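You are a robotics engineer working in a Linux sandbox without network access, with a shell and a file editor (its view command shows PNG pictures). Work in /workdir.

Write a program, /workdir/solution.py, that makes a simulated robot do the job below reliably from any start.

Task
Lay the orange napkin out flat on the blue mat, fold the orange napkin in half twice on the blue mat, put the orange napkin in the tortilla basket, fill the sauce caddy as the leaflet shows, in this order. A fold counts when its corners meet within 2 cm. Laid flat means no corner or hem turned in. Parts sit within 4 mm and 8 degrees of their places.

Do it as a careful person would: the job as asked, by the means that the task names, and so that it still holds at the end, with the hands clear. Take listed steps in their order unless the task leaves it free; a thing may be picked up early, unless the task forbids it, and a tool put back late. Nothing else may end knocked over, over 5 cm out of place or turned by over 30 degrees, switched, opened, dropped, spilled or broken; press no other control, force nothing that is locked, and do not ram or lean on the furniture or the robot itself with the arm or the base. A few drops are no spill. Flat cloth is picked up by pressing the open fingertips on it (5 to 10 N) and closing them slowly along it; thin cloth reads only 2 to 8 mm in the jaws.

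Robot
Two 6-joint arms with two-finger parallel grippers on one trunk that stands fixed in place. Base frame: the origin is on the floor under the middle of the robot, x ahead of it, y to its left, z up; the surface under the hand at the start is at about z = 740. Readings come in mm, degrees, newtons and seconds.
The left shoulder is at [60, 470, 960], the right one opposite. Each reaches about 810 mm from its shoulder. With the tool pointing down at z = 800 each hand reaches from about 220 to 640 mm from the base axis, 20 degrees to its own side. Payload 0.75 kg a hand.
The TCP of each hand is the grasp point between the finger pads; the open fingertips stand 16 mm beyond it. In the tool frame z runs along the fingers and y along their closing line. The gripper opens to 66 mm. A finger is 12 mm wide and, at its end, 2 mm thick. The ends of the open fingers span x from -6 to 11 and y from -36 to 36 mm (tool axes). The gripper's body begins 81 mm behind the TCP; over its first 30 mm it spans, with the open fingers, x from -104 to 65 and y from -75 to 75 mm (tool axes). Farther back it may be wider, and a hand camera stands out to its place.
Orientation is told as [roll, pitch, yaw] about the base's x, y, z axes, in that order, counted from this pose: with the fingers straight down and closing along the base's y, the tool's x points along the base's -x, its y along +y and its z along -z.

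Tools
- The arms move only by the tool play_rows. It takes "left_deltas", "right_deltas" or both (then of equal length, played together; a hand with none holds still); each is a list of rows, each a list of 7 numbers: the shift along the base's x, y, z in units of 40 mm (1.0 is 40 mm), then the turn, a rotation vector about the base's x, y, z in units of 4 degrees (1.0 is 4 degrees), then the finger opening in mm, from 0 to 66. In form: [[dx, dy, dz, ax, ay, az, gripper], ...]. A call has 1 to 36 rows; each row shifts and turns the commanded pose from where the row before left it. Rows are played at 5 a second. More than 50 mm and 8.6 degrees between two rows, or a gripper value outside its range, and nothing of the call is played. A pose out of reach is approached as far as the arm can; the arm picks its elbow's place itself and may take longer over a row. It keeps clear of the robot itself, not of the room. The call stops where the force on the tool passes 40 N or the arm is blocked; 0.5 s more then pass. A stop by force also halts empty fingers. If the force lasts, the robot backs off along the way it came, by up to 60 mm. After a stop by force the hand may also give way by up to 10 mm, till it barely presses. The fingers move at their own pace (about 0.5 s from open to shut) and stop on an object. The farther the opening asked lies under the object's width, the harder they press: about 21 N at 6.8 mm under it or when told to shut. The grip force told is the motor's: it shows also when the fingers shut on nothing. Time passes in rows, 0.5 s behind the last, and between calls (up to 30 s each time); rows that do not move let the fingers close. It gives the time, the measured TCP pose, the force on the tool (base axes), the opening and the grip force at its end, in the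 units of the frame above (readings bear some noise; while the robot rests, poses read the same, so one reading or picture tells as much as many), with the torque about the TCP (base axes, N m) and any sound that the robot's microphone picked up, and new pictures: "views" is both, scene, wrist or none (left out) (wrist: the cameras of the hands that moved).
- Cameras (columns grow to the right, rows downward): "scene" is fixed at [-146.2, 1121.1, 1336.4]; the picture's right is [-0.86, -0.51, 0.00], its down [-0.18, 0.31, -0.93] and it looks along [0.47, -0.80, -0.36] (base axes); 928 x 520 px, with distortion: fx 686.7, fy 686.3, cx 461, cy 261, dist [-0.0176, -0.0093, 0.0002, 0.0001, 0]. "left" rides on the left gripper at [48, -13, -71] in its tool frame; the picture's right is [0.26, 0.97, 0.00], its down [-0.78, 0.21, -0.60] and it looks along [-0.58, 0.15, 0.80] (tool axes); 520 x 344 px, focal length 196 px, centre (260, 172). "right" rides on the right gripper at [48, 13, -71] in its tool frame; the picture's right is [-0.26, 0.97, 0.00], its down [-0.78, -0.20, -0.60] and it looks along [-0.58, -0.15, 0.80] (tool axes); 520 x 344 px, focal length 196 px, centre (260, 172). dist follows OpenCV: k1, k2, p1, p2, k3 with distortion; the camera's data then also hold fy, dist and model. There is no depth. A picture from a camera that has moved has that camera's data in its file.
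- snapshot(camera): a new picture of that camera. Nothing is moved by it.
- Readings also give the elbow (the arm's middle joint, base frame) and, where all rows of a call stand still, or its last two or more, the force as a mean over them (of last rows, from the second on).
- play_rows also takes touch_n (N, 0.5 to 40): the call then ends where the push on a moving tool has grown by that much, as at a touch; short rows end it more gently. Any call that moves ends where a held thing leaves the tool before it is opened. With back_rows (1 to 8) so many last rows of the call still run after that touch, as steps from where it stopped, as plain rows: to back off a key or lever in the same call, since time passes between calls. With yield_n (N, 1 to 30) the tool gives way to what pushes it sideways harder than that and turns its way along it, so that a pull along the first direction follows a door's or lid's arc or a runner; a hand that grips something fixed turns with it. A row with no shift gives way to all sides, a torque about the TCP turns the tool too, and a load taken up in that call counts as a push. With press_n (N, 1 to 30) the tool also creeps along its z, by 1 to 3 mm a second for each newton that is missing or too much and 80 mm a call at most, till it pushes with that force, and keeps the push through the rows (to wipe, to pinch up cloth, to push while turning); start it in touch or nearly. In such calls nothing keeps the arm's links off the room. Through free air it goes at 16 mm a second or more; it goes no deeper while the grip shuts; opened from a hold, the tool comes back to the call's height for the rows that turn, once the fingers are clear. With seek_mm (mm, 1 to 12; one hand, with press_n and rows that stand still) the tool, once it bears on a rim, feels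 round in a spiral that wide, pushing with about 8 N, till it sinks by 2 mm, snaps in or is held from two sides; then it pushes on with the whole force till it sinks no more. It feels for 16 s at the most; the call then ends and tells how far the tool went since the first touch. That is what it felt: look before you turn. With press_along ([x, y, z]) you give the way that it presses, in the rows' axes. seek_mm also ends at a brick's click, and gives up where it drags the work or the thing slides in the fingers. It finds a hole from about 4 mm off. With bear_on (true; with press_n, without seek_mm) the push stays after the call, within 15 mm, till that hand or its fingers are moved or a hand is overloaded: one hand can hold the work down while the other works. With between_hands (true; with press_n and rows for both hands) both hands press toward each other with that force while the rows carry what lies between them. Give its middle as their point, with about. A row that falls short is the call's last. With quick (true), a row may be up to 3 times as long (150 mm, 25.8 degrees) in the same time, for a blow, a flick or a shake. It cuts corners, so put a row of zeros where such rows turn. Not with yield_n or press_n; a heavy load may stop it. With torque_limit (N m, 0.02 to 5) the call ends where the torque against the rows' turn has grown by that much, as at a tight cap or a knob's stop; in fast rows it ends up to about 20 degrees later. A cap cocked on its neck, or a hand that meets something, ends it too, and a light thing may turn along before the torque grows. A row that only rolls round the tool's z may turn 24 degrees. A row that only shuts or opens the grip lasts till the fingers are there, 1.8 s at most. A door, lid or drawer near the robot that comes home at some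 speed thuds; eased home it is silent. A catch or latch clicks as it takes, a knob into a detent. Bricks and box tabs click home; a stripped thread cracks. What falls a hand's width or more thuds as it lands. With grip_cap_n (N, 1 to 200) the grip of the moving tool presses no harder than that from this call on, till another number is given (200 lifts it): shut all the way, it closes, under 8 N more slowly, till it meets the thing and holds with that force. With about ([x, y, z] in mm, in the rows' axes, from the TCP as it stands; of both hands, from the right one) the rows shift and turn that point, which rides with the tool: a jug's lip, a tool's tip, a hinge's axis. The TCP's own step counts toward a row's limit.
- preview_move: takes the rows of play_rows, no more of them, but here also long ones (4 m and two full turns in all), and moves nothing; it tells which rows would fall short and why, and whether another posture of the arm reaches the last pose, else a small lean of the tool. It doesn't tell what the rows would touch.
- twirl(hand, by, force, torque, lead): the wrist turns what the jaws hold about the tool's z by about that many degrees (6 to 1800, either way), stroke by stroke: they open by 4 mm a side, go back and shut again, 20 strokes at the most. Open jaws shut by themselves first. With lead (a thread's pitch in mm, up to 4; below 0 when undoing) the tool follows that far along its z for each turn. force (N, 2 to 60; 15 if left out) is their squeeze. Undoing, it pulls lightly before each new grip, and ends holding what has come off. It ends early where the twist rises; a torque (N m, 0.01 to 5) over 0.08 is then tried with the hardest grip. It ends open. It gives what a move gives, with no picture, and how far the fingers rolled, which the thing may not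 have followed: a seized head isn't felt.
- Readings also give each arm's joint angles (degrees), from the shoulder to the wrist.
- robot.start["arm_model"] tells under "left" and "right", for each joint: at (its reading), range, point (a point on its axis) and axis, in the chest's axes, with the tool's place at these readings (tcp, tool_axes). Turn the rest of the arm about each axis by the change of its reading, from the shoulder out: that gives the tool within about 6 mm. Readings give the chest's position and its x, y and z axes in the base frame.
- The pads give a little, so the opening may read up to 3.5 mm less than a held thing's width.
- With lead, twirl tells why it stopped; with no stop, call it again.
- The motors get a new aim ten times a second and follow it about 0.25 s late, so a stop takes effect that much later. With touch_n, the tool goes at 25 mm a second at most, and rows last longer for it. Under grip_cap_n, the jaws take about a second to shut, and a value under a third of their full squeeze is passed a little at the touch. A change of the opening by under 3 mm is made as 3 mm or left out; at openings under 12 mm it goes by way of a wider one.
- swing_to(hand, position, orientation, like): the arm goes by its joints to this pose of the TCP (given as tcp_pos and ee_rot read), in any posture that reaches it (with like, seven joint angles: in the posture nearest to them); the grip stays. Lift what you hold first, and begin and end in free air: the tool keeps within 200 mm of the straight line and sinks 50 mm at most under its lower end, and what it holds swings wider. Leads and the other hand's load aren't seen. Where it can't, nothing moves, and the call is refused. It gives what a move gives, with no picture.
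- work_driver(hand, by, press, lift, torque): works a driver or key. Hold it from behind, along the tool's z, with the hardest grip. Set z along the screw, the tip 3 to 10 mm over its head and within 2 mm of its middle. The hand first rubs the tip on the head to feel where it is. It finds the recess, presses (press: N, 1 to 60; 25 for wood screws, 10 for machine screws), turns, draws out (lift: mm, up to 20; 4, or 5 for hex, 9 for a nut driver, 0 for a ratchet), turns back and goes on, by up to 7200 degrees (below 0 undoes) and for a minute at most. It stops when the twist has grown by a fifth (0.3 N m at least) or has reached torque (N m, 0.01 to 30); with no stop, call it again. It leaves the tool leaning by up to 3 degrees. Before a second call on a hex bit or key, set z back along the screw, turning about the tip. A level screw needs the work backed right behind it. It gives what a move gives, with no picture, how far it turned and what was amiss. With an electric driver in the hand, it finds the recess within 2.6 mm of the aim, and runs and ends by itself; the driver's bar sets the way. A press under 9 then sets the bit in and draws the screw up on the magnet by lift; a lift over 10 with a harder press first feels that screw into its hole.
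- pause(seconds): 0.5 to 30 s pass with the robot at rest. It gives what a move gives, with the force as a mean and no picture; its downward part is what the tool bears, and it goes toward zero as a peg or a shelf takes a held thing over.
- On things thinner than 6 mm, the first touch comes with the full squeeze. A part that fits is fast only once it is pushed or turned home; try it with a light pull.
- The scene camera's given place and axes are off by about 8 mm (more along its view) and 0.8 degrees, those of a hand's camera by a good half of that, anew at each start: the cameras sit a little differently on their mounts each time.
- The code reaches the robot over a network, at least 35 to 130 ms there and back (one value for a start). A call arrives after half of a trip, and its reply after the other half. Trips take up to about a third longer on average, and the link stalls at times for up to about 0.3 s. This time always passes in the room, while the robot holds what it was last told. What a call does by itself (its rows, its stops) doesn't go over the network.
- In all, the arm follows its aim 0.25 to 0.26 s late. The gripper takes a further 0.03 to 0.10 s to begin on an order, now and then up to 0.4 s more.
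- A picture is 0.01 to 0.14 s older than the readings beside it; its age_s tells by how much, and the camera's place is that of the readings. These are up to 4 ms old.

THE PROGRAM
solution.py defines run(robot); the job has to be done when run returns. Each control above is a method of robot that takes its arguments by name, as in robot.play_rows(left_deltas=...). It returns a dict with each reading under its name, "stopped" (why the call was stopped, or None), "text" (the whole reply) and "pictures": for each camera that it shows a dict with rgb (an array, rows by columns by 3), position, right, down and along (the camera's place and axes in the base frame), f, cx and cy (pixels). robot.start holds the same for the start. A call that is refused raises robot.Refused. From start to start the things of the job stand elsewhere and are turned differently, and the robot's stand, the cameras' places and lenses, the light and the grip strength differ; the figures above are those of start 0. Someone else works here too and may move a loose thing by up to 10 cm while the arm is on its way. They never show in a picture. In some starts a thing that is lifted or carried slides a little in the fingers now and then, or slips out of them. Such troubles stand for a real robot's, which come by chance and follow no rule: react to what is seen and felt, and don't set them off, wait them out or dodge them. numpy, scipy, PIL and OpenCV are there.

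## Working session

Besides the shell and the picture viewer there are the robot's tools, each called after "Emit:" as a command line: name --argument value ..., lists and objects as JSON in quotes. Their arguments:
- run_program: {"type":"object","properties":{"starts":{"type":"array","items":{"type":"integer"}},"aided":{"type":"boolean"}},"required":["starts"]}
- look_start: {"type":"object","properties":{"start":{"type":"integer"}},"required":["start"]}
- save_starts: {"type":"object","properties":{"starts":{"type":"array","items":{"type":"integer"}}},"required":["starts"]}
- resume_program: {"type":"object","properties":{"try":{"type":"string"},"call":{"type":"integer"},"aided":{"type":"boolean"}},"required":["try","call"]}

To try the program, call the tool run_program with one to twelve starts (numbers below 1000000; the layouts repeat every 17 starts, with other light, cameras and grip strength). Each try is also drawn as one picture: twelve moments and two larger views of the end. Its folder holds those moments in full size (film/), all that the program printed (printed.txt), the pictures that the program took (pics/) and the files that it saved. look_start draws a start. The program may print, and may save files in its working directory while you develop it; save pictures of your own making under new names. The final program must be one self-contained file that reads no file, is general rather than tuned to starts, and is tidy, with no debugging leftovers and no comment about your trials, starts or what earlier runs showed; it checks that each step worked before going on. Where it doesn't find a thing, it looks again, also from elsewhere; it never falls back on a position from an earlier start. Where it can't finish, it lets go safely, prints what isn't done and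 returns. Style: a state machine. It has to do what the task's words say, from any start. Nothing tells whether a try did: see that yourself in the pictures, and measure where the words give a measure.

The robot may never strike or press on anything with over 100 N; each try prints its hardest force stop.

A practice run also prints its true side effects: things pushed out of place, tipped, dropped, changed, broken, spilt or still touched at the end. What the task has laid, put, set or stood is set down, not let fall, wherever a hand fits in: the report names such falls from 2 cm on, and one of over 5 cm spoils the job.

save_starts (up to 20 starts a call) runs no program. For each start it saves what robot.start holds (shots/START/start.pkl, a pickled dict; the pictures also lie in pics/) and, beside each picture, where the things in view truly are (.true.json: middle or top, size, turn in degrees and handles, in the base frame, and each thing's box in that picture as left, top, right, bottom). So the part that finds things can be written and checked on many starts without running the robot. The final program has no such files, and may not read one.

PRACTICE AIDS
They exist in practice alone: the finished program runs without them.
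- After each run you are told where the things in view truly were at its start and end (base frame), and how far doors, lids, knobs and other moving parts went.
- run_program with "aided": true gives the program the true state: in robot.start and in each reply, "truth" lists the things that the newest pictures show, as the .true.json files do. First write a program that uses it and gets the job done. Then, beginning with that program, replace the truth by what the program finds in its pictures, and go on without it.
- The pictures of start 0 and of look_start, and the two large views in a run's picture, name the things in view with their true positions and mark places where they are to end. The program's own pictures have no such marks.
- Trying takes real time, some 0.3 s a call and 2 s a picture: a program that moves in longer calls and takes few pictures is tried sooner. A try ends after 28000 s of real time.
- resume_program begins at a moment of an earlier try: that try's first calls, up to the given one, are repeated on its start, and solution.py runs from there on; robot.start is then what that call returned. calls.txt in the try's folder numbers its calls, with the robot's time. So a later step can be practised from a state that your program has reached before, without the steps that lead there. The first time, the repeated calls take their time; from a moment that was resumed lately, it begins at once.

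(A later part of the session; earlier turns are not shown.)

```bash
cd /workdir; for s in 93 96 99 101 102; do echo "--- $s"; sed -n '/state to=put_away/,/state to=take_stock/p' runs/057_start$s/dev.txt | grep -v 'snaps' | cut -c1-210; done
```

```text
--- 93
== state to=put_away n=182 t=309.5 
183 play_ w3 t 313.2   l [307 343 998] [  2  -3 -32] F[ 3 -2  0] w65.5 r [ 346 -326 1026] [-2 -5 67] F[4 2 1] w66.0 C [[322,-69,751],[319,-70,755],[326,-73,762],[337,-63,749]] 0.26 
== basket at=[366.0,310.0,0.0] 
185 play_ w4 t 317.4   l [453  -3 773] [ -4  -7 -37] F[ 2 -1  2] w58.6 r [ 345 -328 1025] [-2 -5 67] F[3 2 1] w66.0 C [[322,-69,751],[319,-70,755],[326,-73,762],[337,-63,749]] 0.26 
186 play_ w3 t 318.6   l [451  -1 760] [ -3  -6 -37] F[ 2 -2  8] w58.6 C [[322,-69,751],[319,-70,755],[326,-73,762],[337,-63,749]] 0.26 
187 play_ w24 t 322.4 {'press_n': 7.0, 'press_along': [0, 0, -1]}  l [445 -24 759] [ -3  -8 -36] F[0 5 8] w2.9 C [[320,-71,755],[318,-72,760],[326,-66,765],[336,-66,752]] 0.22 
188 play_ w14 t 323.6 {'press_n': 6.0, 'press_along': [0, 0, -1]}  l [445 -24 759] [ -3  -8 -36] F[1 4 8] w2.9 C [[320,-72,755],[318,-72,761],[326,-66,765],[336,-66,752]] 0.22 
189 play_ w13 t 324.9 {'press_n': 3, 'press_along': [0, 0, -1]}  l [445 -24 760] [ -3  -8 -36] F[2 1 6] w2.9 C [[320,-72,755],[318,-72,760],[325,-66,765],[336,-66,752]] 0.22 
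== tuck  
191 play_ w13 t 326.4   l [445 -25 774] [ -4 -10 -36] F[ 7 -8 -2] w2.9 C [[320,-71,755],[317,-72,760],[325,-66,765],[336,-66,752]] 0.22 
== pinch s=l k=S n=0 op=59 roll=5 F=7.0 w=(2.9,2.9,2.9) rl=4.7 par=[18.5,4.999999999991691,0.0,0.0,7.0] 
== taken  
193 play_ w57 t 332.7   l [373 348 776] [ 0 -1  6] F[ 0 -1  1] w2.9 C [[310,217,757],[309,217,760],[299,239,763],[320,230,750]] 0.23 
194 play_ w11 t 335.8   l [371 376 826] [ 1 -1  6] F[ 0 -1 -3] w39.8 C [[310,216,757],[309,216,760],[300,238,762],[320,229,750]] 0.26 
== state to=check_basket n=194 t=335.8 
195 play_ w4 t 338.4   l [375 308 997] [  1   9 -30] F[-3  2 -1] w65.8 r [ 346 -324 1026] [-2 -5 68] F[-3  0 -1] w66.0 C [[310,216,757],[309,216,760],[300,238,762],[320,229,750]] 0.26 
== inbasket area=27.4 sides=[154.9,171.7,160.3,147.0] off=100.5 C[[310,216,757],[309,216,760],[300,238,762],[320,229,750]] P[1,16,17,22,24,24] D25 o0.26
197 play_ w2 t 340.5   l [ 344  327 1027] [  2  -4 -69] F[ 4 -2  2] w65.8 r [ 346 -328 1027] [-2 -5 67] F[2 1 0] w66.0 C [[310,216,757],[309,216,760],[300,238,762],[320,229,750]] 0.26 
--- 96
== state to=put_away n=235 t=394.7 
236 play_ w3 t 398.5   l [ 320  383 1001] [  0   0 -14] F[ 4 -1  1] w66.0 r [ 344 -324 1025] [ 0 -6 61] F[3 2 0] w65.5 C [[316,-66,743],[316,-70,744],[313,-70,751],[321,-62,743]] 0.26 
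== basket at=[374.0,366.0,9.0] 
238 play_ w4 t 402.7   l [443  -1 768] [ -5  -4 -31] F[-6  7  3] w59.0 r [ 342 -327 1025] [ 0 -6 61] F[3 2 1] w65.5 C [[316,-66,743],[316,-70,744],[313,-70,751],[321,-62,743]] 0.26 
   miss {'l': [-5.1, 2.0, -6.9]}
239 play_ w2 t 403.6   l [449  -2 763] [ -5  -5 -30] F[-5  7  2] w59.0 C [[316,-66,743],[316,-70,744],[313,-70,751],[321,-62,743]] 0.26 
240 play_ w20 t 407.2 {'press_n': 7.0, 'press_along': [0, 0, -1]}  l [449 -22 762] [ -6  -7 -29] F[-4 10  8] w3.2 C [[315,-67,743],[315,-69,744],[312,-69,748],[321,-62,743]] 0.23 
241 play_ w7 t 408.5 {'press_n': 6.0, 'press_along': [0, 0, -1]}  l [449 -22 762] [ -6  -7 -29] F[-2  6  8] w3.2 C [[315,-67,743],[315,-69,744],[312,-69,748],[321,-62,743]] 0.22 
242 play_ w6 t 409.6 {'press_n': 3, 'press_along': [0, 0, -1]}  l [448 -22 762] [ -6  -7 -29] F[0 4 5] w3.2 C [[315,-67,743],[315,-69,744],[312,-69,748],[321,-62,743]] 0.23 
== tuck  
244 play_ w10 t 410.8   l [451 -25 777] [ -7 -10 -29] F[ 6 -7 -1] w3.0 C [[315,-67,743],[315,-69,744],[312,-69,748],[321,-62,743]] 0.23 
== pinch s=l k=S n=0 op=59 roll=5 F=7.0 w=(3.2,3.2,3.0) rl=5.0 par=[18.5,4.999999999991697,0.0,0.0,8.0] 
== taken  
246 play_ w50 t 417.4   l [372 407 778] [ 0  0 18] F[ 1 -1  2] w3.0 C [[311,269,749],[314,271,750],[312,273,759],[311,272,748]] 0.23 
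247 play_ w13 t 420.3   l [367 435 828] [ 0  0 18] F[ 0  0 -2] w40.0 C [[312,269,749],[314,270,750],[312,271,757],[311,272,747]] 0.25 
== state to=check_basket n=247 t=420.3 
248 play_ w2 t 422.7   l [380 364 999] [  0  10 -14] F[-3  1 -2] w66.0 r [ 343 -325 1026] [ 0 -6 61] F[-2 -3 -1] w65.5 C [[312,269,749],[314,270,750],[312,271,757],[311,272,747]] 0.25 
== inbasket area=24.2 sides=[146.2,148.1,146.8,144.2] off=89.7 C[[312,269,749],[314,270,750],[312,271,757],[311,272,747]] P[1,2,2,2,3,4] D10 o0.25
250 play_ w2 t 425.0   l [ 343  329 1030] [ -1  -5 -60] F[ 4 -1  1] w66.0 r [ 343 -324 1026] [ 0 -6 61] F[-3  0 -1] w65.5 C [[312,269,749],[314,270,750],[312,271,757],[311,272,747]] 0.25 
--- 99
== state to=put_away n=219 t=344.7 
220 play_ w3 t 348.4   l [300 360 994] [  1  -6 -26] F[ 3 -3  1] w66.0 r [ 336 -333 1024] [-1 -1 69] F[3 2 2] w65.5 C [[312,-71,749],[317,-68,752],[312,-62,744],[312,-69,749]] 0.26 
== basket at=[406.0,310.0,3.0] 
222 play_ w4 t 352.5   l [448   1 771] [ -3 -10 -36] F[-1  3  2] w59.0 r [ 337 -334 1026] [-2 -2 69] F[ 0  1 -2] w65.5 C [[312,-71,749],[317,-68,752],[312,-62,744],[312,-69,749]] 0.26 
223 play_ w3 t 353.6   l [445   0 759] [ -4 -10 -36] F[-2  3  2] w59.0 C [[312,-71,749],[317,-68,752],[312,-62,744],[312,-69,749]] 0.26 
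224 play_ w24 t 357.2 {'press_n': 7.0, 'press_along': [0, 0, -1]}  l [443 -19 758] [ -4 -11 -35] F[-2  8  8] w2.7 C [[319,-69,751],[332,-61,752],[312,-62,744],[315,-69,751]] 0.23 
== tuck  
226 play_ w10 t 358.6   l [443 -22 775] [ -4 -12 -34] F[ 3 -2 -3] w2.6 C [[319,-69,751],[332,-61,752],[312,-62,744],[315,-69,751]] 0.23 
== pinch s=l k=S n=0 op=59 roll=5 F=7.0 w=(2.7,2.7,2.6) rl=5.3 par=[18.5,4.999999999991708,0.0,0.0,13.0] 
== taken  
228 play_ w51 t 364.9   l [401 351 779] [1 1 6] F[ 0 -2  2] w2.6 C [[347,228,750],[350,242,752],[332,223,750],[340,227,759]] 0.24 
229 play_ w14 t 367.8   l [399 378 827] [1 1 6] F[ 0  0 -2] w39.6 C [[348,227,749],[350,241,752],[332,222,748],[340,226,758]] 0.26 
== state to=check_basket n=229 t=367.8 
230 play_ w2 t 370.5   l [404 314 998] [  1  11 -25] F[-4  2 -1] w65.6 r [ 336 -332 1020] [-1 -1 69] F[ 1 -1  1] w65.5 C [[348,227,749],[350,241,752],[332,222,748],[340,226,758]] 0.26 
== inbasket area=26.3 sides=[149.6,166.3,142.7,156.1] off=94.0 C[[348,227,749],[350,241,752],[332,222,748],[340,226,758]] P[8,9,14,17,18,26] D26 o0.26
232 play_ w2 t 372.8   l [ 334  331 1024] [  0  -3 -66] F[ 4 -1  1] w65.6 r [ 337 -333 1025] [-2 -1 69] F[-2 -1 -2] w65.5 C [[348,227,749],[350,241,752],[332,222,748],[340,226,758]] 0.26 
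--- 101
== state to=put_away n=222 t=362.0 
223 play_ w4 t 365.7   l [ 318  384 1001] [ -1   1 -16] F[ 4 -2  0] w66.1 r [ 342 -324 1027] [ 0 -6 66] F[4 2 2] w65.8 C [[330,-64,747],[329,-80,746],[316,-74,745],[321,-77,750]] 0.27 
== basket at=[370.0,366.0,9.0] 
225 play_ w4 t 369.9   l [448  -3 774] [ -6 -10 -28] F[-2  1  2] w59.1 r [ 341 -326 1027] [ 1 -6 66] F[1 1 0] w65.8 C [[330,-64,747],[329,-80,746],[316,-74,745],[321,-77,750]] 0.27 
226 play_ w2 t 370.9   l [452  -2 763] [ -6 -11 -28] F[ 0 -1  2] w59.1 C [[330,-64,747],[329,-80,746],[316,-74,745],[321,-77,750]] 0.27 
227 play_ w19 t 374.5 {'press_n': 7.0, 'press_along': [0, 0, -1]}  l [450 -20 762] [ -6 -12 -26] F[-6 10  8] w3.1 C [[330,-64,746],[329,-80,745],[316,-73,744],[322,-73,749]] 0.23 
228 play_ w10 t 375.6 {'press_n': 6.0, 'press_along': [0, 0, -1]}  l [450 -20 762] [ -6 -12 -26] F[-3  8  6] w3.1 C [[330,-64,746],[329,-80,745],[316,-73,743],[322,-73,749]] 0.23 
229 play_ w8 t 376.8 {'press_n': 3, 'press_along': [0, 0, -1]}  l [450 -20 762] [ -6 -12 -26] F[-2  6  6] w3.1 C [[330,-64,746],[329,-80,745],[316,-73,743],[322,-73,749]] 0.23 
== tuck  
231 play_ w9 t 378.2   l [451 -20 778] [ -6 -12 -26] F[ 2 -3 -4] w2.8 C [[330,-64,747],[329,-79,746],[317,-72,745],[324,-72,751]] 0.23 
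== pinch s=l k=S n=0 op=59 roll=5 F=7.0 w=(3.1,3.1,2.8) rl=4.8 par=[18.5,4.999999999991787,0.0,0.0,13.0] 
== taken  
233 play_ w40 t 384.8   l [366 407 777] [ 0  1 17] F[ 0 -1  2] w2.8 C [[304,280,750],[309,280,752],[301,277,752],[306,280,756]] 0.22 
234 play_ w13 t 387.8   l [362 436 826] [ 0  0 18] F[ 0 -1 -2] w39.9 C [[304,280,750],[309,280,752],[300,277,752],[306,279,756]] 0.25 
== state to=check_basket n=234 t=387.8 
235 play_ w3 t 390.4   l [ 374  365 1001] [  0  11 -16] F[-4  2 -1] w65.8 r [ 342 -325 1027] [ 0 -7 66] F[4 1 1] w65.8 C [[304,280,750],[309,280,752],[300,277,752],[306,279,756]] 0.25 
== inbasket area=24.5 sides=[146.7,149.7,144.0,148.9] off=85.7 C[[304,280,750],[309,280,752],[300,277,752],[306,279,756]] P[2,3,5,5,6,9] D9 o0.25
237 play_ w2 t 392.5   l [ 341  328 1026] [ -1  -5 -62] F[ 4 -2  2] w65.8 r [ 341 -325 1027] [ 1 -6 66] F[-2 -2 -2] w65.8 C [[304,280,750],[309,280,752],[300,277,752],[306,279,756]] 0.25 
--- 102
== state to=put_away n=178 t=304.0 
179 play_ w3 t 307.5   l [ 304  354 1002] [  0  -1 -24] F[ 3 -2  0] w66.0 r [ 331 -331 1025] [ 4 -4 65] F[4 2 0] w66.0 C [[308,-67,753],[310,-60,751],[318,-66,744],[314,-66,745]] 0.25 
== basket at=[366.0,326.0,-9.0] 
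181 play_ w4 t 311.6   l [438  -1 774] [ -4  -5 -34] F[ 0 -2  2] w59.0 r [ 331 -333 1026] [ 4 -4 65] F[3 1 0] w66.0 C [[308,-67,753],[310,-60,751],[318,-66,744],[314,-66,745]] 0.25 
182 play_ w4 t 312.6   l [440   2 761] [ -5  -5 -33] F[ 0 -1  5] w58.9 C [[308,-67,753],[310,-60,751],[318,-66,744],[314,-66,746]] 0.25 
183 play_ w27 t 316.6 {'press_n': 7.0, 'press_along': [0, 0, -1]}  l [440 -13 760] [ -4  -6 -32] F[1 4 7] w2.5 C [[312,-67,758],[323,-49,752],[318,-66,743],[313,-69,748]] 0.22 
== tuck  
185 play_ w9 t 317.9   l [441 -14 779] [ -5  -7 -32] F[ 7 -9 -1] w2.3 C [[313,-66,759],[324,-48,752],[318,-65,743],[314,-67,749]] 0.22 
== pinch s=l k=S n=0 op=59 roll=5 F=7.0 w=(2.5,2.5,2.3) rl=4.9 par=[18.5,4.999999999991633,0.0,0.0,7.0] 
== taken  
187 play_ w43 t 323.8   l [371 366 778] [1 0 8] F[ 0 -1  1] w2.3 C [[313,236,756],[311,258,751],[303,241,747],[308,235,747]] 0.22 
188 play_ w12 t 326.8   l [377 394 828] [1 1 8] F[ 0 -1 -3] w40.4 C [[313,235,757],[311,257,751],[303,241,747],[308,234,747]] 0.24 
== state to=check_basket n=188 t=326.8 
189 play_ w2 t 329.4   l [ 368  325 1003] [  1  11 -24] F[-4  2 -1] w66.0 r [ 331 -331 1026] [ 4 -4 65] F[-3 -1 -2] w66.0 C [[313,235,757],[311,257,751],[303,241,747],[308,234,747]] 0.24 
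== inbasket area=24.4 sides=[150.1,152.0,142.1,144.8] off=101.5 C[[313,235,757],[311,257,751],[303,241,747],[308,234,747]] P[5,9,12,18,22,23] D24 o0.24
191 play_ w2 t 331.5   l [ 340  326 1028] [  0  -4 -64] F[ 3 -2  0] w66.0 r [ 330 -330 1026] [ 4 -4 65] F[4 1 1] w66.0 C [[313,235,757],[311,257,751],[303,241,747],[308,234,747]] 0.24 
```

```bash
cd /workdir; python3 dev/ev.py 057 94 95 97 100 103 104 spread | cut -c1-1500
```

```text
--- 94 [33:0] ONE lN- lN+ [51:27] hem0/70 NN T261 [65:41] hem10/-56 NN T220 [80:44] hem202/79 EE T265 [98:78] hem292/-93 EE T268 [113:96 bl17,9,7,14] SKl[-0.3,-0.3,0.4]r[2.6,0.4,1.6] [123:99 bl20,7,8,14] SKl[-0.1,-0.8,0.7]r[-1.4,0.8,-0.5] [133:99 bl20,7,7,14] hem292/-88 EE T269 [148:95 bl20,6,1,5] SKl[-1.4,0.2,-0.3] [158:96 bl13,6,1,5] SKl[2.1,-1.0,2.4] [168:96 bl12,6,1,5] hem290/4 EE T264 [185:98 bl14,7,2,7] SKl[-0.0,-1.5,-0.8] [195:98 bl11,7,3,7] SKl[1.4,-1.3,1.1] [205:98 bl11,7,3,6] hem286/2 EE T267 [220:97 bl14,4,5,4] SKl[2.5,-2.6,2.3] [230:97 bl12,4,5,4] SKl[1.6,-0.7,0.7] [240:97 bl11,4,5,4] hem282/-1 EE T268 [257:100 bl3,5,3,6] once
--- 95 [33:7] ONE lN+ [47:24] hem0/56 NN T251 [63:41] hem146/15 NN T253 [79:40] hem190/26 NN T258 [95:45] hem116/-60 NN T186 [111:43] ONE lN+ [122:37] hem0/41 NN T262 [138:36] hem44/68 NN T247 [154:40] hem68/-87 NN T256 [168:82] hem292/8 EE T262 [183:85] hem290/-90 EE T267 [200:93 bl4,3,1,11] SKl[-2.0,-2.5,0.6] [210:94 bl5,3,0,6] hem286/6 EE T267 [227:96 bl7,1,2,9] SKl[0.6,-0.8,0.5]
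--- 97 [33:0] ONE lN+ [46:41] hem102/55 NN T262 [62:39] hem126/-58 NN T237 [76:35] hem46/105 NN T176 [90:32] ONE lN+ [101:28] hem130/52 NN T242 [117:68] hem248/79 EE T267 [133:66] hem226/-12 UNTAKEN [140:66] hem238/-12 UNTAKEN [147:66] hem196/-99 EE T270 [164:86] hem244/92 EE T246 [181:82] hem282/-98 EE T269 [196:90 bl3,10,3,10] hem314/100 lE- rE+ rv-1.5 lE- rv0.5 lE- UNTAKEN [218:86] hem244/6 EE T238 [235:93 bl13,4,9,6] hem302/10 EE T271
--- 100 [33:0] ONE lN+ [48:27] hem66/60 NN T216 [64:35] hem150/-57 EE T191 [82:68] hem284/90 EE T265 [99:94 bl2,5,3,5] hem298/-3 EE SLIP [115:43] hem164/2 EE T252 [131:83] hem236/86 EE T270 [148:72] hem278/-16 EE T262 [165:90 bl12,4,14,7] hem298/-94 EE T263 [181:91 bl8,3,9,2] hem288/5 EE T266 [198:95 bl5,13,0,6] SKr[0.4,0.0,-0.0] [208:96 bl5,13,1,6] SKr[-0.8,-0.5,0.7] [218:96 bl5,14,1,6] hem272/-4 EE T245 [235:92 bl6,8,8,9] hem292/-0 EE T268 [252:97 bl10,5,7,1] SKl[0.7,0.1,2.0]
--- 103 [33:0] ONE lN+ [48:20] hem54/63 NN T196 [64:22] hem0/89 NN T178 [80:20] hem0/-62 NN T194 [96:56] hem230/-84 EE T248 [112:89 bl5,8,14,6] hem294/-3 EE T270 [129:96 bl8,10,3,5] SKl[2.8,-1.0,1.3]r[1.8,2.9,1.8] [139:97 bl8,10,2,6] SKl[3.2,-0.1,2.0]r[1.9,1.3,1.1] [149:97 bl8,9,2,6] hem282/1 EE T266 [164:96 bl8,9,3,8] SKl[1.0,-1.3,-0.4]r[1.1,2.9,2.0] [174:97 bl7,10,2,6] SKl[1.9,-1.2,1.6]r[1.1,0.1,0.9] [184:97 bl7,10,2,6] hem286/1 EE T265 [200:95 bl7,8,1,11] SKl[0.2,-0.6,1.5]r[0.2,0.0,0.7] [210:96 bl7,10,2,9] SKl[-0.2,-0.7,0.7]r[1.1,0.9,0.8] [220:96 bl7,10,2,8] hem280/-1 EE T252 [235:87] hem290/-0 EE T270 [250:97 bl7,1,10,6] SKr[0.1,0.7,1.5] [260:97 bl6,1,4,6] once
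--- 104 [33:0] ONE lN+ [48:21] hem96/28 NN T193 [64:35] hem130/-49 EE T265 [80:90 bl3,7,5,17] hem296/-5 EE T270 [95:99 bl10,4,8,3] SKl[0.6,-0.7,1.1]r[0.3,0.7,0.1] [105:99 bl8,3,2,2] SKl[3.5,0.8,-0.3] [115:99 bl14,3,3,3] hem288/-3 EE T270 [130:97 bl12,2,6,4] SKl[3.7,-1.3,2.5] [140:97 bl13,3,5,4] SKl[2.7,-1.4,0.6] [150:97 bl13,2,5,4] hem298/-91 EE T270 [165:97 bl13,4,3,12] SKl[4.4,-2.7,1.7] [175:97 bl10,4,2,12] SKl[-1.9,-3.6,-1.4] [185:97 bl11,4,2,4] hem292/4 EE T269 [202:98 bl11,4,6,4] SKl[2.9,-1.4,0.9] [212:98 bl11,4,6,4] SKl[2.2,-0.8,1.3] [222:98 bl11,4,6,4] hem288/-3 EE T268 [238:98 bl12,3,6,4] SKl[2.1,-0.8,1.3] [248:99 bl12,3,6,4] SKl[1.0,-1.8,0.5] [258:99 bl11,3,5,5] hem290/-4 EE T270 [273:98 bl11,3,5,3] SKl[1.6,-1.2,1.3]
```

```bash
cd /workdir; cat dev/tops.py; cat dev/hp.py; grep -n 'look st=\|skim' runs/057_start104/dev.txt | cut -c1-330 | sed -n '4,24p'
```

```text
"top views at look marks: tops.py PREFIX 48#97 48#108 ... [half=170] [res=1.1] [cols=4]"
exec(open('/workdir/dev/lib.py').read())
o=dict(half=170,res=1.15,cols=4); o.update({a.split('=')[0]:float(a.split('=')[1]) for a in sys.argv[2:] if '=' in a}); R={}; I=[]
for a in sys.argv[2:]:
    if '=' in a: continue
    s,ns=a.split('#'); r=R.setdefault(s,None) or Run(f'{sys.argv[1]}_start{s}'); R[s]=r
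    for n in ns.split(','):
        n=min(m for m in r.at('look')+r.at('inbasket') if m>=int(n)); V=[r.view(*x) for x in r.raws if n-1<=x[0]<=n and x[1] in HANDS]; c=r.corners[n]
        sh=Sheet(V,r.mat,c.mean(0)); sh=Sheet(V,r.mat,sh.middle if sh.area else c.mean(0),half=260); im=draw_sheet(sh,V,None,res=o['res'],half=o['half']); m=sh.origin+260
        for i,p in enumerate(c):
            q=(int((m[1]+o['half']-p[1])/o['res']),int((m[0]+o['half']-p[0])/o['res'])); cv2.circle(im,q,3,[(0,0,255),(255,0,0),(0,255,255),(255,0,255)][i],-1); cv2.putText(im,'%d'%(p[2]-742),(q[0]+4,q[1]+(-5,12)[i%2]),0,0.33,(255,255,255),1)
        cv2.putText(im,f'{s}#{n}',(2,12),0,0.45,(255,255,255),1); I.append(im)
k=int(o['cols']); I+=[I[0]*0]*(-len(I)%k); cv2.imwrite('/workdir/tmp/a.png',np.vstack([np.hstack(I[i:i+k]) for i in range(0,len(I),k)]))
"hand pictures: hp.py PREFIX 54#191l 54#196l ... [crop=x0,y0,x1,y1] [z=scale] [cols=3]"
exec(open('/workdir/dev/lib.py').read())
o=dict(crop=(130,60,430,300),z=1.3,cols=3); o.update({a.split('=')[0]:eval(a.split('=')[1]) for a in sys.argv[2:] if '=' in a}); R={}; I=[]
for a in sys.argv[2:]:
    if '=' in a: continue
    s,ns=a.split('#'); r=R.get(s) or Run(f'{sys.argv[1]}_start{s}'); R[s]=r
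    for n in ns.split(','):
        cam={'l':'left','r':'right','s':'scene'}[n[-1]]; im=r.bgr(int(n[:-1]),cam)
        if cam=='right': im=im[:,::-1]
        x0,y0,x1,y1=o['crop']; im=im[y0:y1,x0:x1]
        if cam=='right': im=im[:,::-1]
        im=cv2.resize(im,None,fx=o['z'],fy=o['z'],interpolation=cv2.INTER_CUBIC); cv2.putText(im,f'{s}#{n}',(2,12),0,0.45,(0,0,0),3); cv2.putText(im,f'{s}#{n}',(2,12),0,0.45,(255,255,255),1); I.append(im)
k=o['cols']; I+=[I[0]*0]*(-len(I)%k); cv2.imwrite('/workdir/tmp/a.png',np.vstack([np.hstack(I[i:i+k]) for i in range(0,len(I),k)]))
109:== look st=spread area=89.7 sides=[289.7,269.4,273.1,296.0] blunt=[3.0,7.1,5.1,16.6] hem=[1.0,1.0,1.0,0.9,0.7,1.0,1.0,1.0] C[[293,127,743],[316,-164,743],[560,-154,756],[579,117,750]] P[244,272,286,292,385,388] D388 o0.89
131:== look st=spread area=98.6 sides=[299.2,294.5,294.5,297.6] blunt=[10.3,3.6,7.8,2.6] hem=[1.0,1.0,1.0,1.0,1.0,1.0,1.0,1.0] C[[566,130,743],[560,-161,755],[283,-177,743],[277,109,751]] P[277,286,290,291,391,418] D418 o0.98
138:== skim l=[0.6,-0.7,1.1] r=[0.3,0.7,0.1] 
145:== look st=spread area=99.0 sides=[299.4,298.5,294.3,297.5] blunt=[8.3,3.3,2.5,2.3] hem=[1.0,1.0,1.0,1.0,1.0,1.0,1.0,1.0] C[[566,130,743],[572,-161,754],[283,-177,743],[274,112,749]] P[289,289,291,293,404,418] D418 o0.98
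152:== skim l=[3.5,0.8,-0.3] 
159:== look st=spread area=99.4 sides=[299.1,298.2,296.8,299.3] blunt=[13.5,2.8,3.2,2.6] hem=[1.0,1.0,1.0,1.0,1.0,1.0,1.0,1.0] C[[561,135,743],[568,-160,754],[279,-173,743],[273,113,744]] P[286,289,289,295,402,418] D418 o0.99
182:== look st=spread area=97.2 sides=[300.6,301.0,297.0,289.0] blunt=[11.5,2.3,5.9,3.7] hem=[1.0,1.0,1.0,1.0,1.0,1.0,1.0,1.0] C[[574,127,743],[576,-161,753],[282,-166,743],[295,123,749]] P[279,288,289,294,400,414] D414 o0.98
189:== skim l=[3.7,-1.3,2.5] 
195:== look st=spread area=97.4 sides=[301.1,301.0,296.1,291.0] blunt=[13.3,2.7,5.1,3.7] hem=[1.0,1.0,1.0,1.0,1.0,1.0,1.0,1.0] C[[573,127,743],[576,-161,753],[282,-166,743],[295,123,747]] P[278,288,289,294,400,413] D413 o0.98
202:== skim l=[2.7,-1.4,0.6] 
208:== look st=spread area=97.4 sides=[301.1,300.7,297.0,291.0] blunt=[13.2,2.2,5.2,3.7] hem=[1.0,1.0,1.0,1.0,1.0,0.9,1.0,1.0] C[[573,127,743],[576,-161,753],[282,-166,743],[295,123,747]] P[278,288,289,294,400,413] D413 o0.98
233:== look st=spread area=96.6 sides=[289.9,298.4,295.8,296.4] blunt=[13.2,3.8,2.8,11.7] hem=[1.0,1.0,1.0,1.0,1.0,1.0,1.0,1.0] C[[271,-133,754],[567,-154,745],[567,130,754],[301,146,749]] P[266,281,284,297,396,401] D401 o0.96
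241:== skim l=[4.4,-2.7,1.7] 
248:== look st=spread area=97.0 sides=[291.0,298.6,295.4,297.9] blunt=[10.4,4.3,2.2,12.4] hem=[1.0,1.0,1.0,1.0,1.0,1.0,1.0,1.0] C[[271,-133,754],[567,-154,745],[567,130,754],[298,148,745]] P[270,282,284,297,396,404] D404 o0.97
257:== skim l=[-1.9,-3.6,-1.4] 
263:== look st=spread area=97.4 sides=[290.2,298.5,295.4,301.4] blunt=[11.0,3.6,2.2,3.5] hem=[1.0,1.0,1.0,1.0,1.0,1.0,1.0,1.0] C[[271,-132,754],[567,-154,745],[584,135,752],[299,148,746]] P[281,285,289,297,404,411] D411 o0.97
289:== look st=spread area=98.1 sides=[296.3,298.5,294.7,301.2] blunt=[11.3,4.2,6.1,4.2] hem=[1.0,1.0,1.0,1.0,1.0,1.0,1.0,1.0] C[[285,-176,754],[575,-157,755],[565,125,752],[279,110,747]] P[282,286,286,291,399,411] D411 o0.98
296:== skim l=[2.9,-1.4,0.9] 
302:== look st=spread area=98.4 sides=[296.6,298.2,295.8,301.2] blunt=[11.4,4.2,6.1,4.2] hem=[1.0,1.0,1.0,1.0,1.0,1.0,1.0,1.0] C[[285,-176,754],[575,-157,755],[565,125,752],[279,110,747]] P[282,286,286,291,399,411] D411 o0.98
309:== skim l=[2.2,-0.8,1.3] 
315:== look st=spread area=98.4 sides=[296.6,298.1,295.6,301.2] blunt=[11.4,4.3,6.0,4.1] hem=[1.0,1.0,1.0,1.0,1.0,1.0,1.0,1.0] C[[285,-176,754],[575,-157,755],[565,125,752],[279,110,746]] P[282,286,286,291,399,411] D411 o0.98
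```

```bash
cd /workdir; cat src/c_rig.py; cat src/e_sheet.py
```

```text
# ---------------------------------------------------------------- both arms

def pose(tip=None, axes=None, grip=None, pace=45.0):
    """A waypoint of the fingertips; what is left out stays. `pace` is in mm a row."""
    return tip, axes, grip, pace


def apart(first, second):
    """The least distance between two sets of balls."""
    return (norm(first[0][:, None] - second[0]) - first[1][:, None] - second[1]).min()


def in_step(ways):
    """The hands' ways as lists of equal length."""
    ways = {side: way if isinstance(way, list) else [way] for side, way in ways.items()}
    count = max(map(len, ways.values()))
    return {side: way + [pose()] * (count - len(way)) for side, way in ways.items()}


class Leg:
    """A straight move between two readings; the wrist rolls the way that its range allows."""

    def __init__(self, arm, here, there, grip, pace):
        self.start, self.shift, self.grip = here[0], there[1] - here[1], grip
        self.roll = np.array([0, 0, arm.roll_sign * (there[2][5] - here[2][5])])
        self.swing = turn_of(there[0] @ turn(-self.roll) @ here[0].T)
        turning = max(norm(turn_of(self.axes(u + 0.01) @ self.axes(u).T)) for u in (0, 0.5, 1))
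        self.rows = max(norm(self.shift) / pace, 100 * turning / 8.4, 1)

    def axes(self, share):
        return turn(self.swing * share) @ self.start @ turn(self.roll * share)

    def played(self, shares):
        return [[*self.shift * (b - a) / 40, *turn_of(self.axes(b) @ self.axes(a).T) / 4, self.grip]
                for a, b in zip(shares, shares[1:])]


class Rig:
    """Moves the arms to true poses and takes pictures."""

    def __init__(self, robot):
        self.robot = robot
        self.arms = {side: Arm(side, robot.start) for side in HANDS}
        self.reply = robot.start
        self.stopped = None
        self.patience = 3

    def tip(self, side):
        return self.arms[side].pose()[1]

    def axes(self, side):
        return self.arms[side].pose()[0]

    def play(self, rows, **options):
        """Play rows in as many calls as they need; gives the number of a row that fell short."""
        total, press = len(next(iter(rows.values()))), options.get("press_n")
        for first in range(0, total, 36):
            parts = {side: np.array(r[first:first + 36], float) for side, r in rows.items()}
            led = {side + "_deltas": self.arms[side].leading(part, press).tolist()
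                   for side, part in parts.items()}
            self.reply = self.robot.play_rows(**led, **options)
            self.stopped = self.reply["stopped"]
            for side, arm in self.arms.items():
                if side in parts:
                    arm.follow(self.reply, parts[side], press)
                else:
                    arm.note(self.reply)
            short = re.search(r"out of reach.*?row (\d+)", self.reply["text"])
            if self.stopped or short:
                return first + int(short.group(1)) if short and not self.stopped else None
        return None

    def move(self, ways, rest=0, **options):
        """Go through each hand's waypoints, the hands keeping step; true unless stopped."""
        ways = in_step(ways)
        count = len(next(iter(ways.values())))
        legs = {side: self.legs(self.arms[side], way) for side, way in ways.items()}
        rows, ends = {side: [] for side in ways}, []
        for number in range(count):
            steps = int(np.ceil(max(legs[side][number].rows for side in ways)))
            shares = np.linspace(0, 1, steps + 1)
            if number == count - 1 and max(norm(legs[s][number].shift) for s in ways) > 13 * steps:
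                shares = np.insert(shares, -1, 1 - 0.32 / steps)
            for side in ways:
                rows[side] += legs[side][number].played(shares)
            ends.append(len(rows[side]))
        for side in ways:
            rows[side] += [[0] * 6 + [rows[side][-1][6]]] * rest
        short = self.play(rows, **options)
        # A row that falls short ends its call: go on from there, but not for ever.
        if short and short < ends[-1] and self.patience > 0:
            self.patience -= 1
            done = np.searchsorted(ends, short, side="right")
            self.move({side: way[done:] for side, way in ways.items()}, rest, **options)
            self.patience += 1
        return not self.stopped

    @staticmethod
    def legs(arm, way):
        (axes, tip), grip = arm.pose(), arm.grip
        here, legs = (arm.read_axes, arm.read_tcp, arm.joints), []
        for new_tip, new_axes, new_grip, pace in way:
            grip = grip if new_grip is None else new_grip
            there = here
            if new_tip is not None or new_axes is not None:
                tip = tip if new_tip is None else np.asarray(new_tip, float)
                axes = axes if new_axes is None else new_axes
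                there = arm.reading_for(arm.leaned(tip, axes), tip, here[2])
            legs.append(Leg(arm, here, there, grip, pace))
            here = there
        return legs

    def settle(self, goals, within=2.0, tries=2):
        """Take up what the soft joints left of a move; goals are (tip, axes) for each hand."""
        for _ in range(tries):
            off = {s: pose(*goal, pace=6) for s, goal in goals.items()
                   if norm(goal[0] - self.tip(s)) > within}
            if not off:
                break
            self.move(off)

    def picture(self, side):
        """A new picture of a hand's camera, with the readings."""
        return self.arms[side].raw(self.robot.snapshot(camera=side)["pictures"][side])

    def view(self, side):
        return self.arms[side].view(self.picture(side))

    def closest(self, *turns):
        """How close the arms come to each other over these moves."""
        poses, least = {side: arm.pose() for side, arm in self.arms.items()}, np.inf
        for ways in map(in_step, turns):
            for stops in zip(*ways.values()):
                goals = dict(poses)
                for side, (tip, axes, _, _) in zip(ways, stops):
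                    tip = poses[side][1] if tip is None else np.asarray(tip)
                    goals[side] = self.arms[side].leaned(tip, poses[side][0] if axes is None else axes), tip
                for share in np.linspace(0.2, 1, 5):
                    least = min(least, apart(*(self.arms[side].balls(
                        turn(share * turn_of(goals[side][0] @ axes.T)) @ axes,
                        tip + share * (goals[side][1] - tip)) for side, (axes, tip) in poses.items())))
                poses = goals
        return least

    def travel(self, ways, **options):
        """Move through free air: both hands at once, or in turn if they would come too close."""
        plans = [[ways]]
        if len(ways) == 2:
            plans += [[{side: ways[side]} for side in order] for order in (HANDS, HANDS[::-1])]
        turns = max(plans, key=lambda plan: min(self.closest(*plan) + 8 * (len(plan) == 1), 40))
        return all([self.move(ways, **options) for ways in turns])

    def look(self, ways):
        """Move, come to rest and give the views of the hands that moved."""
        self.travel(ways, rest=2)
        return [self.view(side) for side in ways]


# Left-hand poses (x, y, z, heading, tilt) for the calibration; the right hand mirrors them.
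SURVEY = {
    "left": [(330, 150, 960, -45, -10), (400, 140, 890, -92, 0), (400, 110, 880, -52, 28),
             (290, 150, 830, -48, 10), (300, 110, 1030, -5, -15), (520, 200, 960, -100, 5)],
    "right": [(330, -200, 960, 45, -10), (400, -200, 900, 92, 0), (400, -170, 900, 52, 28),
              (300, -170, 900, 40, 5), (300, -150, 1030, 5, -15), (540, -420, 980, 110, 15)]}


def survey(rig, lift=0.0):
    """Photograph the mat from several postures and calibrate the arms; gives the mat's place."""
    raws = {side: [] for side in HANDS}
    for stops in zip(*(SURVEY[side] for side in HANDS)):
        rig.move({side: pose([x, y, z + lift], tool(heading, tilt), OPEN)
                  for side, (x, y, z, heading, tilt) in zip(HANDS, stops)}, rest=2)
        for side in HANDS:
            raws[side].append(rig.picture(side))
    for arm in rig.arms.values():
        arm.errors = np.zeros(15)
    mat, miss = calibrate(rig.arms, raws)
    return mat if miss < 1.0 else None


# ---------------------------------------------------------------- the napkin as it lies

SIZE = 300.0              # of the napkin
CELL = 2.0                # size of a cell of the top view
PITCH = 40.0              # of the pale stripes
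MARGINS = (23.5, 34.0)    # from a hem to the middle of the first pale stripe
TABLE_HUE = np.array([0.82, 1.0, 0.77])


class Sheet:
    """The napkin seen from above: its outline, and which parts of that are true hems."""

    def __init__(self, views, mat, centre, half=300.0, z=MAT_Z + 1.5):
        steps = np.arange(-half, half + 1, CELL)
        self.origin = np.asarray(centre[:2]) - half
        grid = np.stack(np.meshgrid(steps + centre[0], steps + centre[1], [z]), -1)[:, :, 0]
        warmth, pale, glow, straw, weight = [], [], [], [], []
        for view in views:
            pixels = view.project(grid)
            red, green, blue = (sample(part, pixels) + 3 for part in unclipped(view))
            sharpness = norm(view.project(grid + [1, 0, 0]) - pixels) * norm(
                view.project(grid + [0, 1, 0]) - pixels)
            weight.append(view.sees(pixels) * (red + green + blue > 110) * sharpness ** 2)
            warmth.append(np.minimum((red - blue) / (red + blue) + 0.12,
                                     (red - green) / (red + green) + 0.035))
            pale.append(np.minimum(green / red, 1))
            glow.append(red)
            straw.append((green - blue > 0.54 * (red - blue)) & (green > 1.15 * blue) & (red > green)
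                         & (sample(view.rgb[..., 0], pixels) < 248) & (weight[-1] > 0))
        weight = np.array(weight)
        self.known = weight.sum(0) > 0
        self.pale, glow = (weight * [pale, glow]).sum(1) / (weight.sum(0) + 1e-12)
        warmth = np.where(weight > 0, warmth, 1).min(0)
        on_mat = mat_distance(grid[..., :2], mat) < -15
        straw = cv2.medianBlur(np.uint8(np.any(straw, 0) & ~on_mat), 3)
        basket = cv2.dilate(cv2.erode(straw, np.ones((7, 7))), np.ones((19, 19))) & straw
        self.mask = self.largest_piece(self.known & (warmth > 0) & (basket == 0), glow, on_mat)
        self.area = self.mask.sum() * CELL ** 2
        if self.area > 0:
            self.middle = self.place(np.argwhere(self.mask)[:, ::-1].mean(0))
            self.trace()

    def place(self, cells):
        return self.origin + CELL * np.asarray(cells)

    def read(self, image, points):
        return sample(image.astype(np.float32), (points - self.origin) / CELL)

    def largest_piece(self, cloth, glow, on_mat):
        """The piece with the most orange in it, with its holes filled."""
        orange = cloth & (self.pale > 0.3) & (self.pale < 0.68)
        # Off the mat, pale stripes are told by lying near the orange and being about as bright.
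        cloth &= orange | on_mat | maximum_filter(orange, 15) & (glow > 0.58 * maximum_filter(glow * orange, 15))
        cloth = cv2.morphologyEx(cloth.astype(np.uint8), cv2.MORPH_OPEN, np.ones((3, 3)))
        count, labels = cv2.connectedComponents(cloth)
        orange = np.bincount(labels[orange | on_mat], minlength=count)
        orange[0] = 0
        mask = np.zeros_like(cloth)
        if orange.max() * CELL ** 2 > 2500:
            piece = (labels == orange.argmax()).astype(np.uint8)
            cv2.drawContours(mask, cv2.findContours(piece, cv2.RETR_EXTERNAL, 1)[0], -1, 1, -1)
        return mask

    def trace(self):
        """The outline at even steps, anticlockwise; its bends, hems and tips."""
        fine = cv2.resize(cv2.GaussianBlur(self.mask * 255, (0, 0), 0.8), None, fx=2, fy=2)
        contour = max(cv2.findContours((fine > 127).astype(np.uint8), cv2.RETR_EXTERNAL, 1)[0], key=len)
        points = self.place((contour[::-1, 0] - 0.5) / 2)
        points = gaussian_filter1d(points, 1.5, axis=0, mode="wrap")
        way = np.r_[0, np.cumsum(norm(np.diff(points, axis=0)))]
        even = np.arange(0, way[-1], CELL)
        self.outline = np.column_stack([np.interp(even, way, part) for part in points.T])
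        ahead = np.roll(self.outline, -12, 0) - self.outline
        behind = self.outline - np.roll(self.outline, 12, 0)
        self.bend = wrap(bearing(ahead.T) - bearing(behind.T))
        self.hem = self.find_hems()
        peaks = (self.bend == maximum_filter1d(self.bend, 21, mode="wrap")) & (self.bend > 28)
        self.tips = np.flatnonzero(peaks)

    def find_hems(self):
        """A hem has a stripe running beside it at the right distance; a crease mostly has not."""
        tangent = np.roll(self.outline, -7, 0) - np.roll(self.outline, 7, 0)
        tangent /= norm(tangent)[:, None] + 1e-9
        inward = across(tangent.T).T
        depths = np.arange(7, 52, 2.0)
        points = (self.outline[:, None, None] + depths[:, None, None] * inward[:, None, None]
                  + np.linspace(-14, 14, 8)[:, None] * tangent[:, None, None])
        profile = np.percentile(self.read(self.pale, points), 30, axis=2)
        inside = self.read(self.mask, points).mean((1, 2)) > 0.8
        dark, light = np.percentile(self.pale[self.mask > 0], [20, 92])
        stripe = np.max([profile[:, np.abs(off) <= 2].max(1) - np.maximum(
            profile[:, (off <= -10) & (off > -26)].mean(1), profile[:, off >= 10].mean(1))
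            for off in depths - np.array(MARGINS)[:, None]], 0)
        hem = inside & (stripe > 0.45 * (light - dark))
        return median_filter(hem.astype(np.uint8), 11, mode="wrap") > 0

    def hem_between(self, first, second):
        """The length of true hem on a nearly straight stretch of outline between two tips."""
        count, length = len(self.outline), 0.0
        for a, b in ((first, second), (second, first)):
            stretch = np.arange(a, a + (b - a) % count) % count
            if len(stretch) * CELL < 1.15 * norm(self.outline[a] - self.outline[b]):
                length = max(length, self.hem[stretch].sum() * CELL)
        return length

    def cornerness(self, tip):
        """How much a tip of the outline looks like one of the napkin's own corners."""
        low, high = sorted(self.hem[(tip + way * np.arange(8, 26)) % len(self.hem)].mean()
                           for way in (-1, 1))
        square = abs(self.bend[tip] - 88) < 30
        return (0.6 * low + 0.4 * high) * square + 0.3 * min(self.bend[tip] / 90, 1.2)

    def inside(self, tip, depth):
        """The point that lies so far inside a tip of the outline, and the way in."""
        point = self.outline[tip]
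        cells = self.place(np.argwhere(self.mask)[:, ::-1])
        inward = unit(cells[norm(cells - point) < 45].mean(0) - point)
        return point + depth * inward, inward

    def corners(self):
        """Where the straight sides meet: near left, near right, far right, far left."""
        axes = turn2(wrap(cv2.minAreaRect(np.float32(self.outline))[2], 90))
        corners = []
        for signs in np.array([[-1, 1], [-1, -1], [1, -1], [1, 1]]):
            points = self.outline @ axes * signs
            corner = points[points.sum(1).argmax()].copy()
            for axis in (0, 1, 0, 1):
                back = corner[1 - axis] - points[:, 1 - axis]
                side = points[(back > 14) & (back < 60) & (points[:, axis] > corner[axis] - 45), axis]
                corner[axis] = np.median(side) if len(side) else corner[axis]
            corners.append(axes @ (corner * signs))
        return np.array(corners)

    def axes(self):
        """The ways along its sides: away from the robot, and to the right."""
        away = unit([-1, -1, 1, 1] @ self.corners + across([-1, 1, 1, -1] @ self.corners))
        return np.array([away, -across(away)])

    def sides(self):
        """Lengths of the near, right, far and left side."""
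        return norm(np.roll(self.corners, -1, 0) - self.corners)

    def blunt(self):
        """How far the outline stays away from each corner."""
        return norm(self.outline - self.corners[:, None]).min(1)

    def along_sides(self):
        """For each side, the numbers of eighteen points of the outline that are spread along it."""
        ends = np.linspace(self.corners, np.roll(self.corners, -1, 0), 22, axis=1)[:, 2:-2]
        return norm(self.outline - ends[..., None, :]).argmin(-1)

    def hemmed(self):
        """For each half of each side, the share that is true hem."""
        return self.hem[self.along_sides()].reshape(8, -1).mean(1)

    def edge_near(self, point, inward):
        """Where the line that runs inward through this point meets the cloth."""
        depths, asides = np.arange(-19.75, 20, 0.5), np.linspace(-6, 6, 5)
        cloth = self.read(self.mask, point + depths[:, None, None] * inward + asides[:, None] * across(inward))
        return point + (20 - 40 * cloth.mean()) * inward

    def margins(self):
        """Of a spread napkin: how far the first stripes lie from the near, far, left and right hem."""
        (away, rightward), edges = self.axes, self.outline[self.along_sides()]
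        inward = np.array([away, -rightward, -away, rightward])[:, None]
        narrow, wide = (self.read(self.pale, edges + margin * inward).mean(1) for margin in MARGINS)
        near, right, far, left = narrow - wide
        return dict(zip(("near", "far", "left", "right"),
                        MARGINS[::1 if near > far else -1] + MARGINS[::1 if left > right else -1]))

    def is_square(self, slack):
        """Whether it is a full square with true hems, give or take so many mm."""
        return (self.area > 0.91 * SIZE ** 2 and np.abs(self.sides() - SIZE + 6).max() < 11 + slack
                and np.sort(self.hemmed())[int(slack >= 3)] > 0.5)


class CloseUp:
    """Cloth at a given height, as one hand sees it from near by."""

    STEPS = np.arange(-PITCH / 2, PITCH / 2, 0.5)

    def __init__(self, view, z):
        self.view, self.z = view, z

    def scan(self, point, way, run):
        """Warmth, paleness and visibility on short lines along `way`, side by side over the stretch `run`."""
        points = point + self.STEPS[:, None, None] * way + np.linspace(*run, 16)
        pixels = self.view.project(np.insert(points, 2, self.z, axis=-1))
        red, green, blue = (sample(self.view.rgb[..., c].astype(np.float32), pixels) + 3 for c in range(3))
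        return (red - blue) / (red + blue), green / red, self.view.sees(pixels)

    def edge_near(self, point, inward, half=8.0):
        """Where the line that runs inward through this point meets the cloth; the point if that is not seen."""
        warmth, _, seen = self.scan(point, inward, np.outer([-half, half], across(inward)))
        if not seen.any() or np.ptp(warmth[seen]) < 0.35:
            return point
        cloth = (seen & (warmth > np.percentile(warmth[seen], 3) + 0.2)).sum(1) > 0.5 * seen.sum(1)
        return point + self.STEPS[np.convolve(cloth, np.ones(6))[5:].argmax()] * inward

    def stripe_near(self, point, way, run):
        """How far along `way` the nearest pale stripe lies, judged over the stretch `run`."""
        warmth, pale, seen = self.scan(point, way, run)
        seen &= warmth > -0.08
        if seen.sum() < 200:
            return 0.0
        dark, light = np.percentile(pale[seen], [30, 90])
        paleness = (np.clip(pale - dark, 0, light - dark) * seen).sum(1) / (seen.sum(1) + 1)
        return self.STEPS[gaussian_filter1d(paleness, 6, mode="wrap").argmax()]

    def bare_strip(self, point, inward, margin, half=22.0):
        """How much of the lower layers the top one leaves bare near a point of the edge, by its first stripe."""
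        edge = self.edge_near(point, inward, half)
        return 14 + self.stripe_near(edge + (margin + 14) * inward, inward, np.outer([-half, half], across(inward)))


def table_colour(view):
    """The colour of the green table in this picture, or a usual one."""
    table = is_table(smooth(view.rgb)) & (view.free > 0) & (view.rgb.max(2) < 250)
    return np.median(view.rgb[table], 0) if table.sum() > 2000 else 160 * TABLE_HUE


def balanced(view):
    """The picture with the camera's colour cast taken out, judged by the table."""
    colour = table_colour(view)
    return np.float32(view.rgb * TABLE_HUE * colour[1] / colour)


def unclipped(view):
    """Red, green and blue of the balanced picture, with the red put back into overexposed orange."""
    red, green, blue = np.moveaxis(balanced(view), -1, 0)
    clipped = (view.rgb[..., 0] > 240) & (view.rgb[..., 2] < 140)
    return np.maximum(red, clipped * np.minimum(green / 0.58, 1.36 * table_colour(view)[1])), green, blue
```

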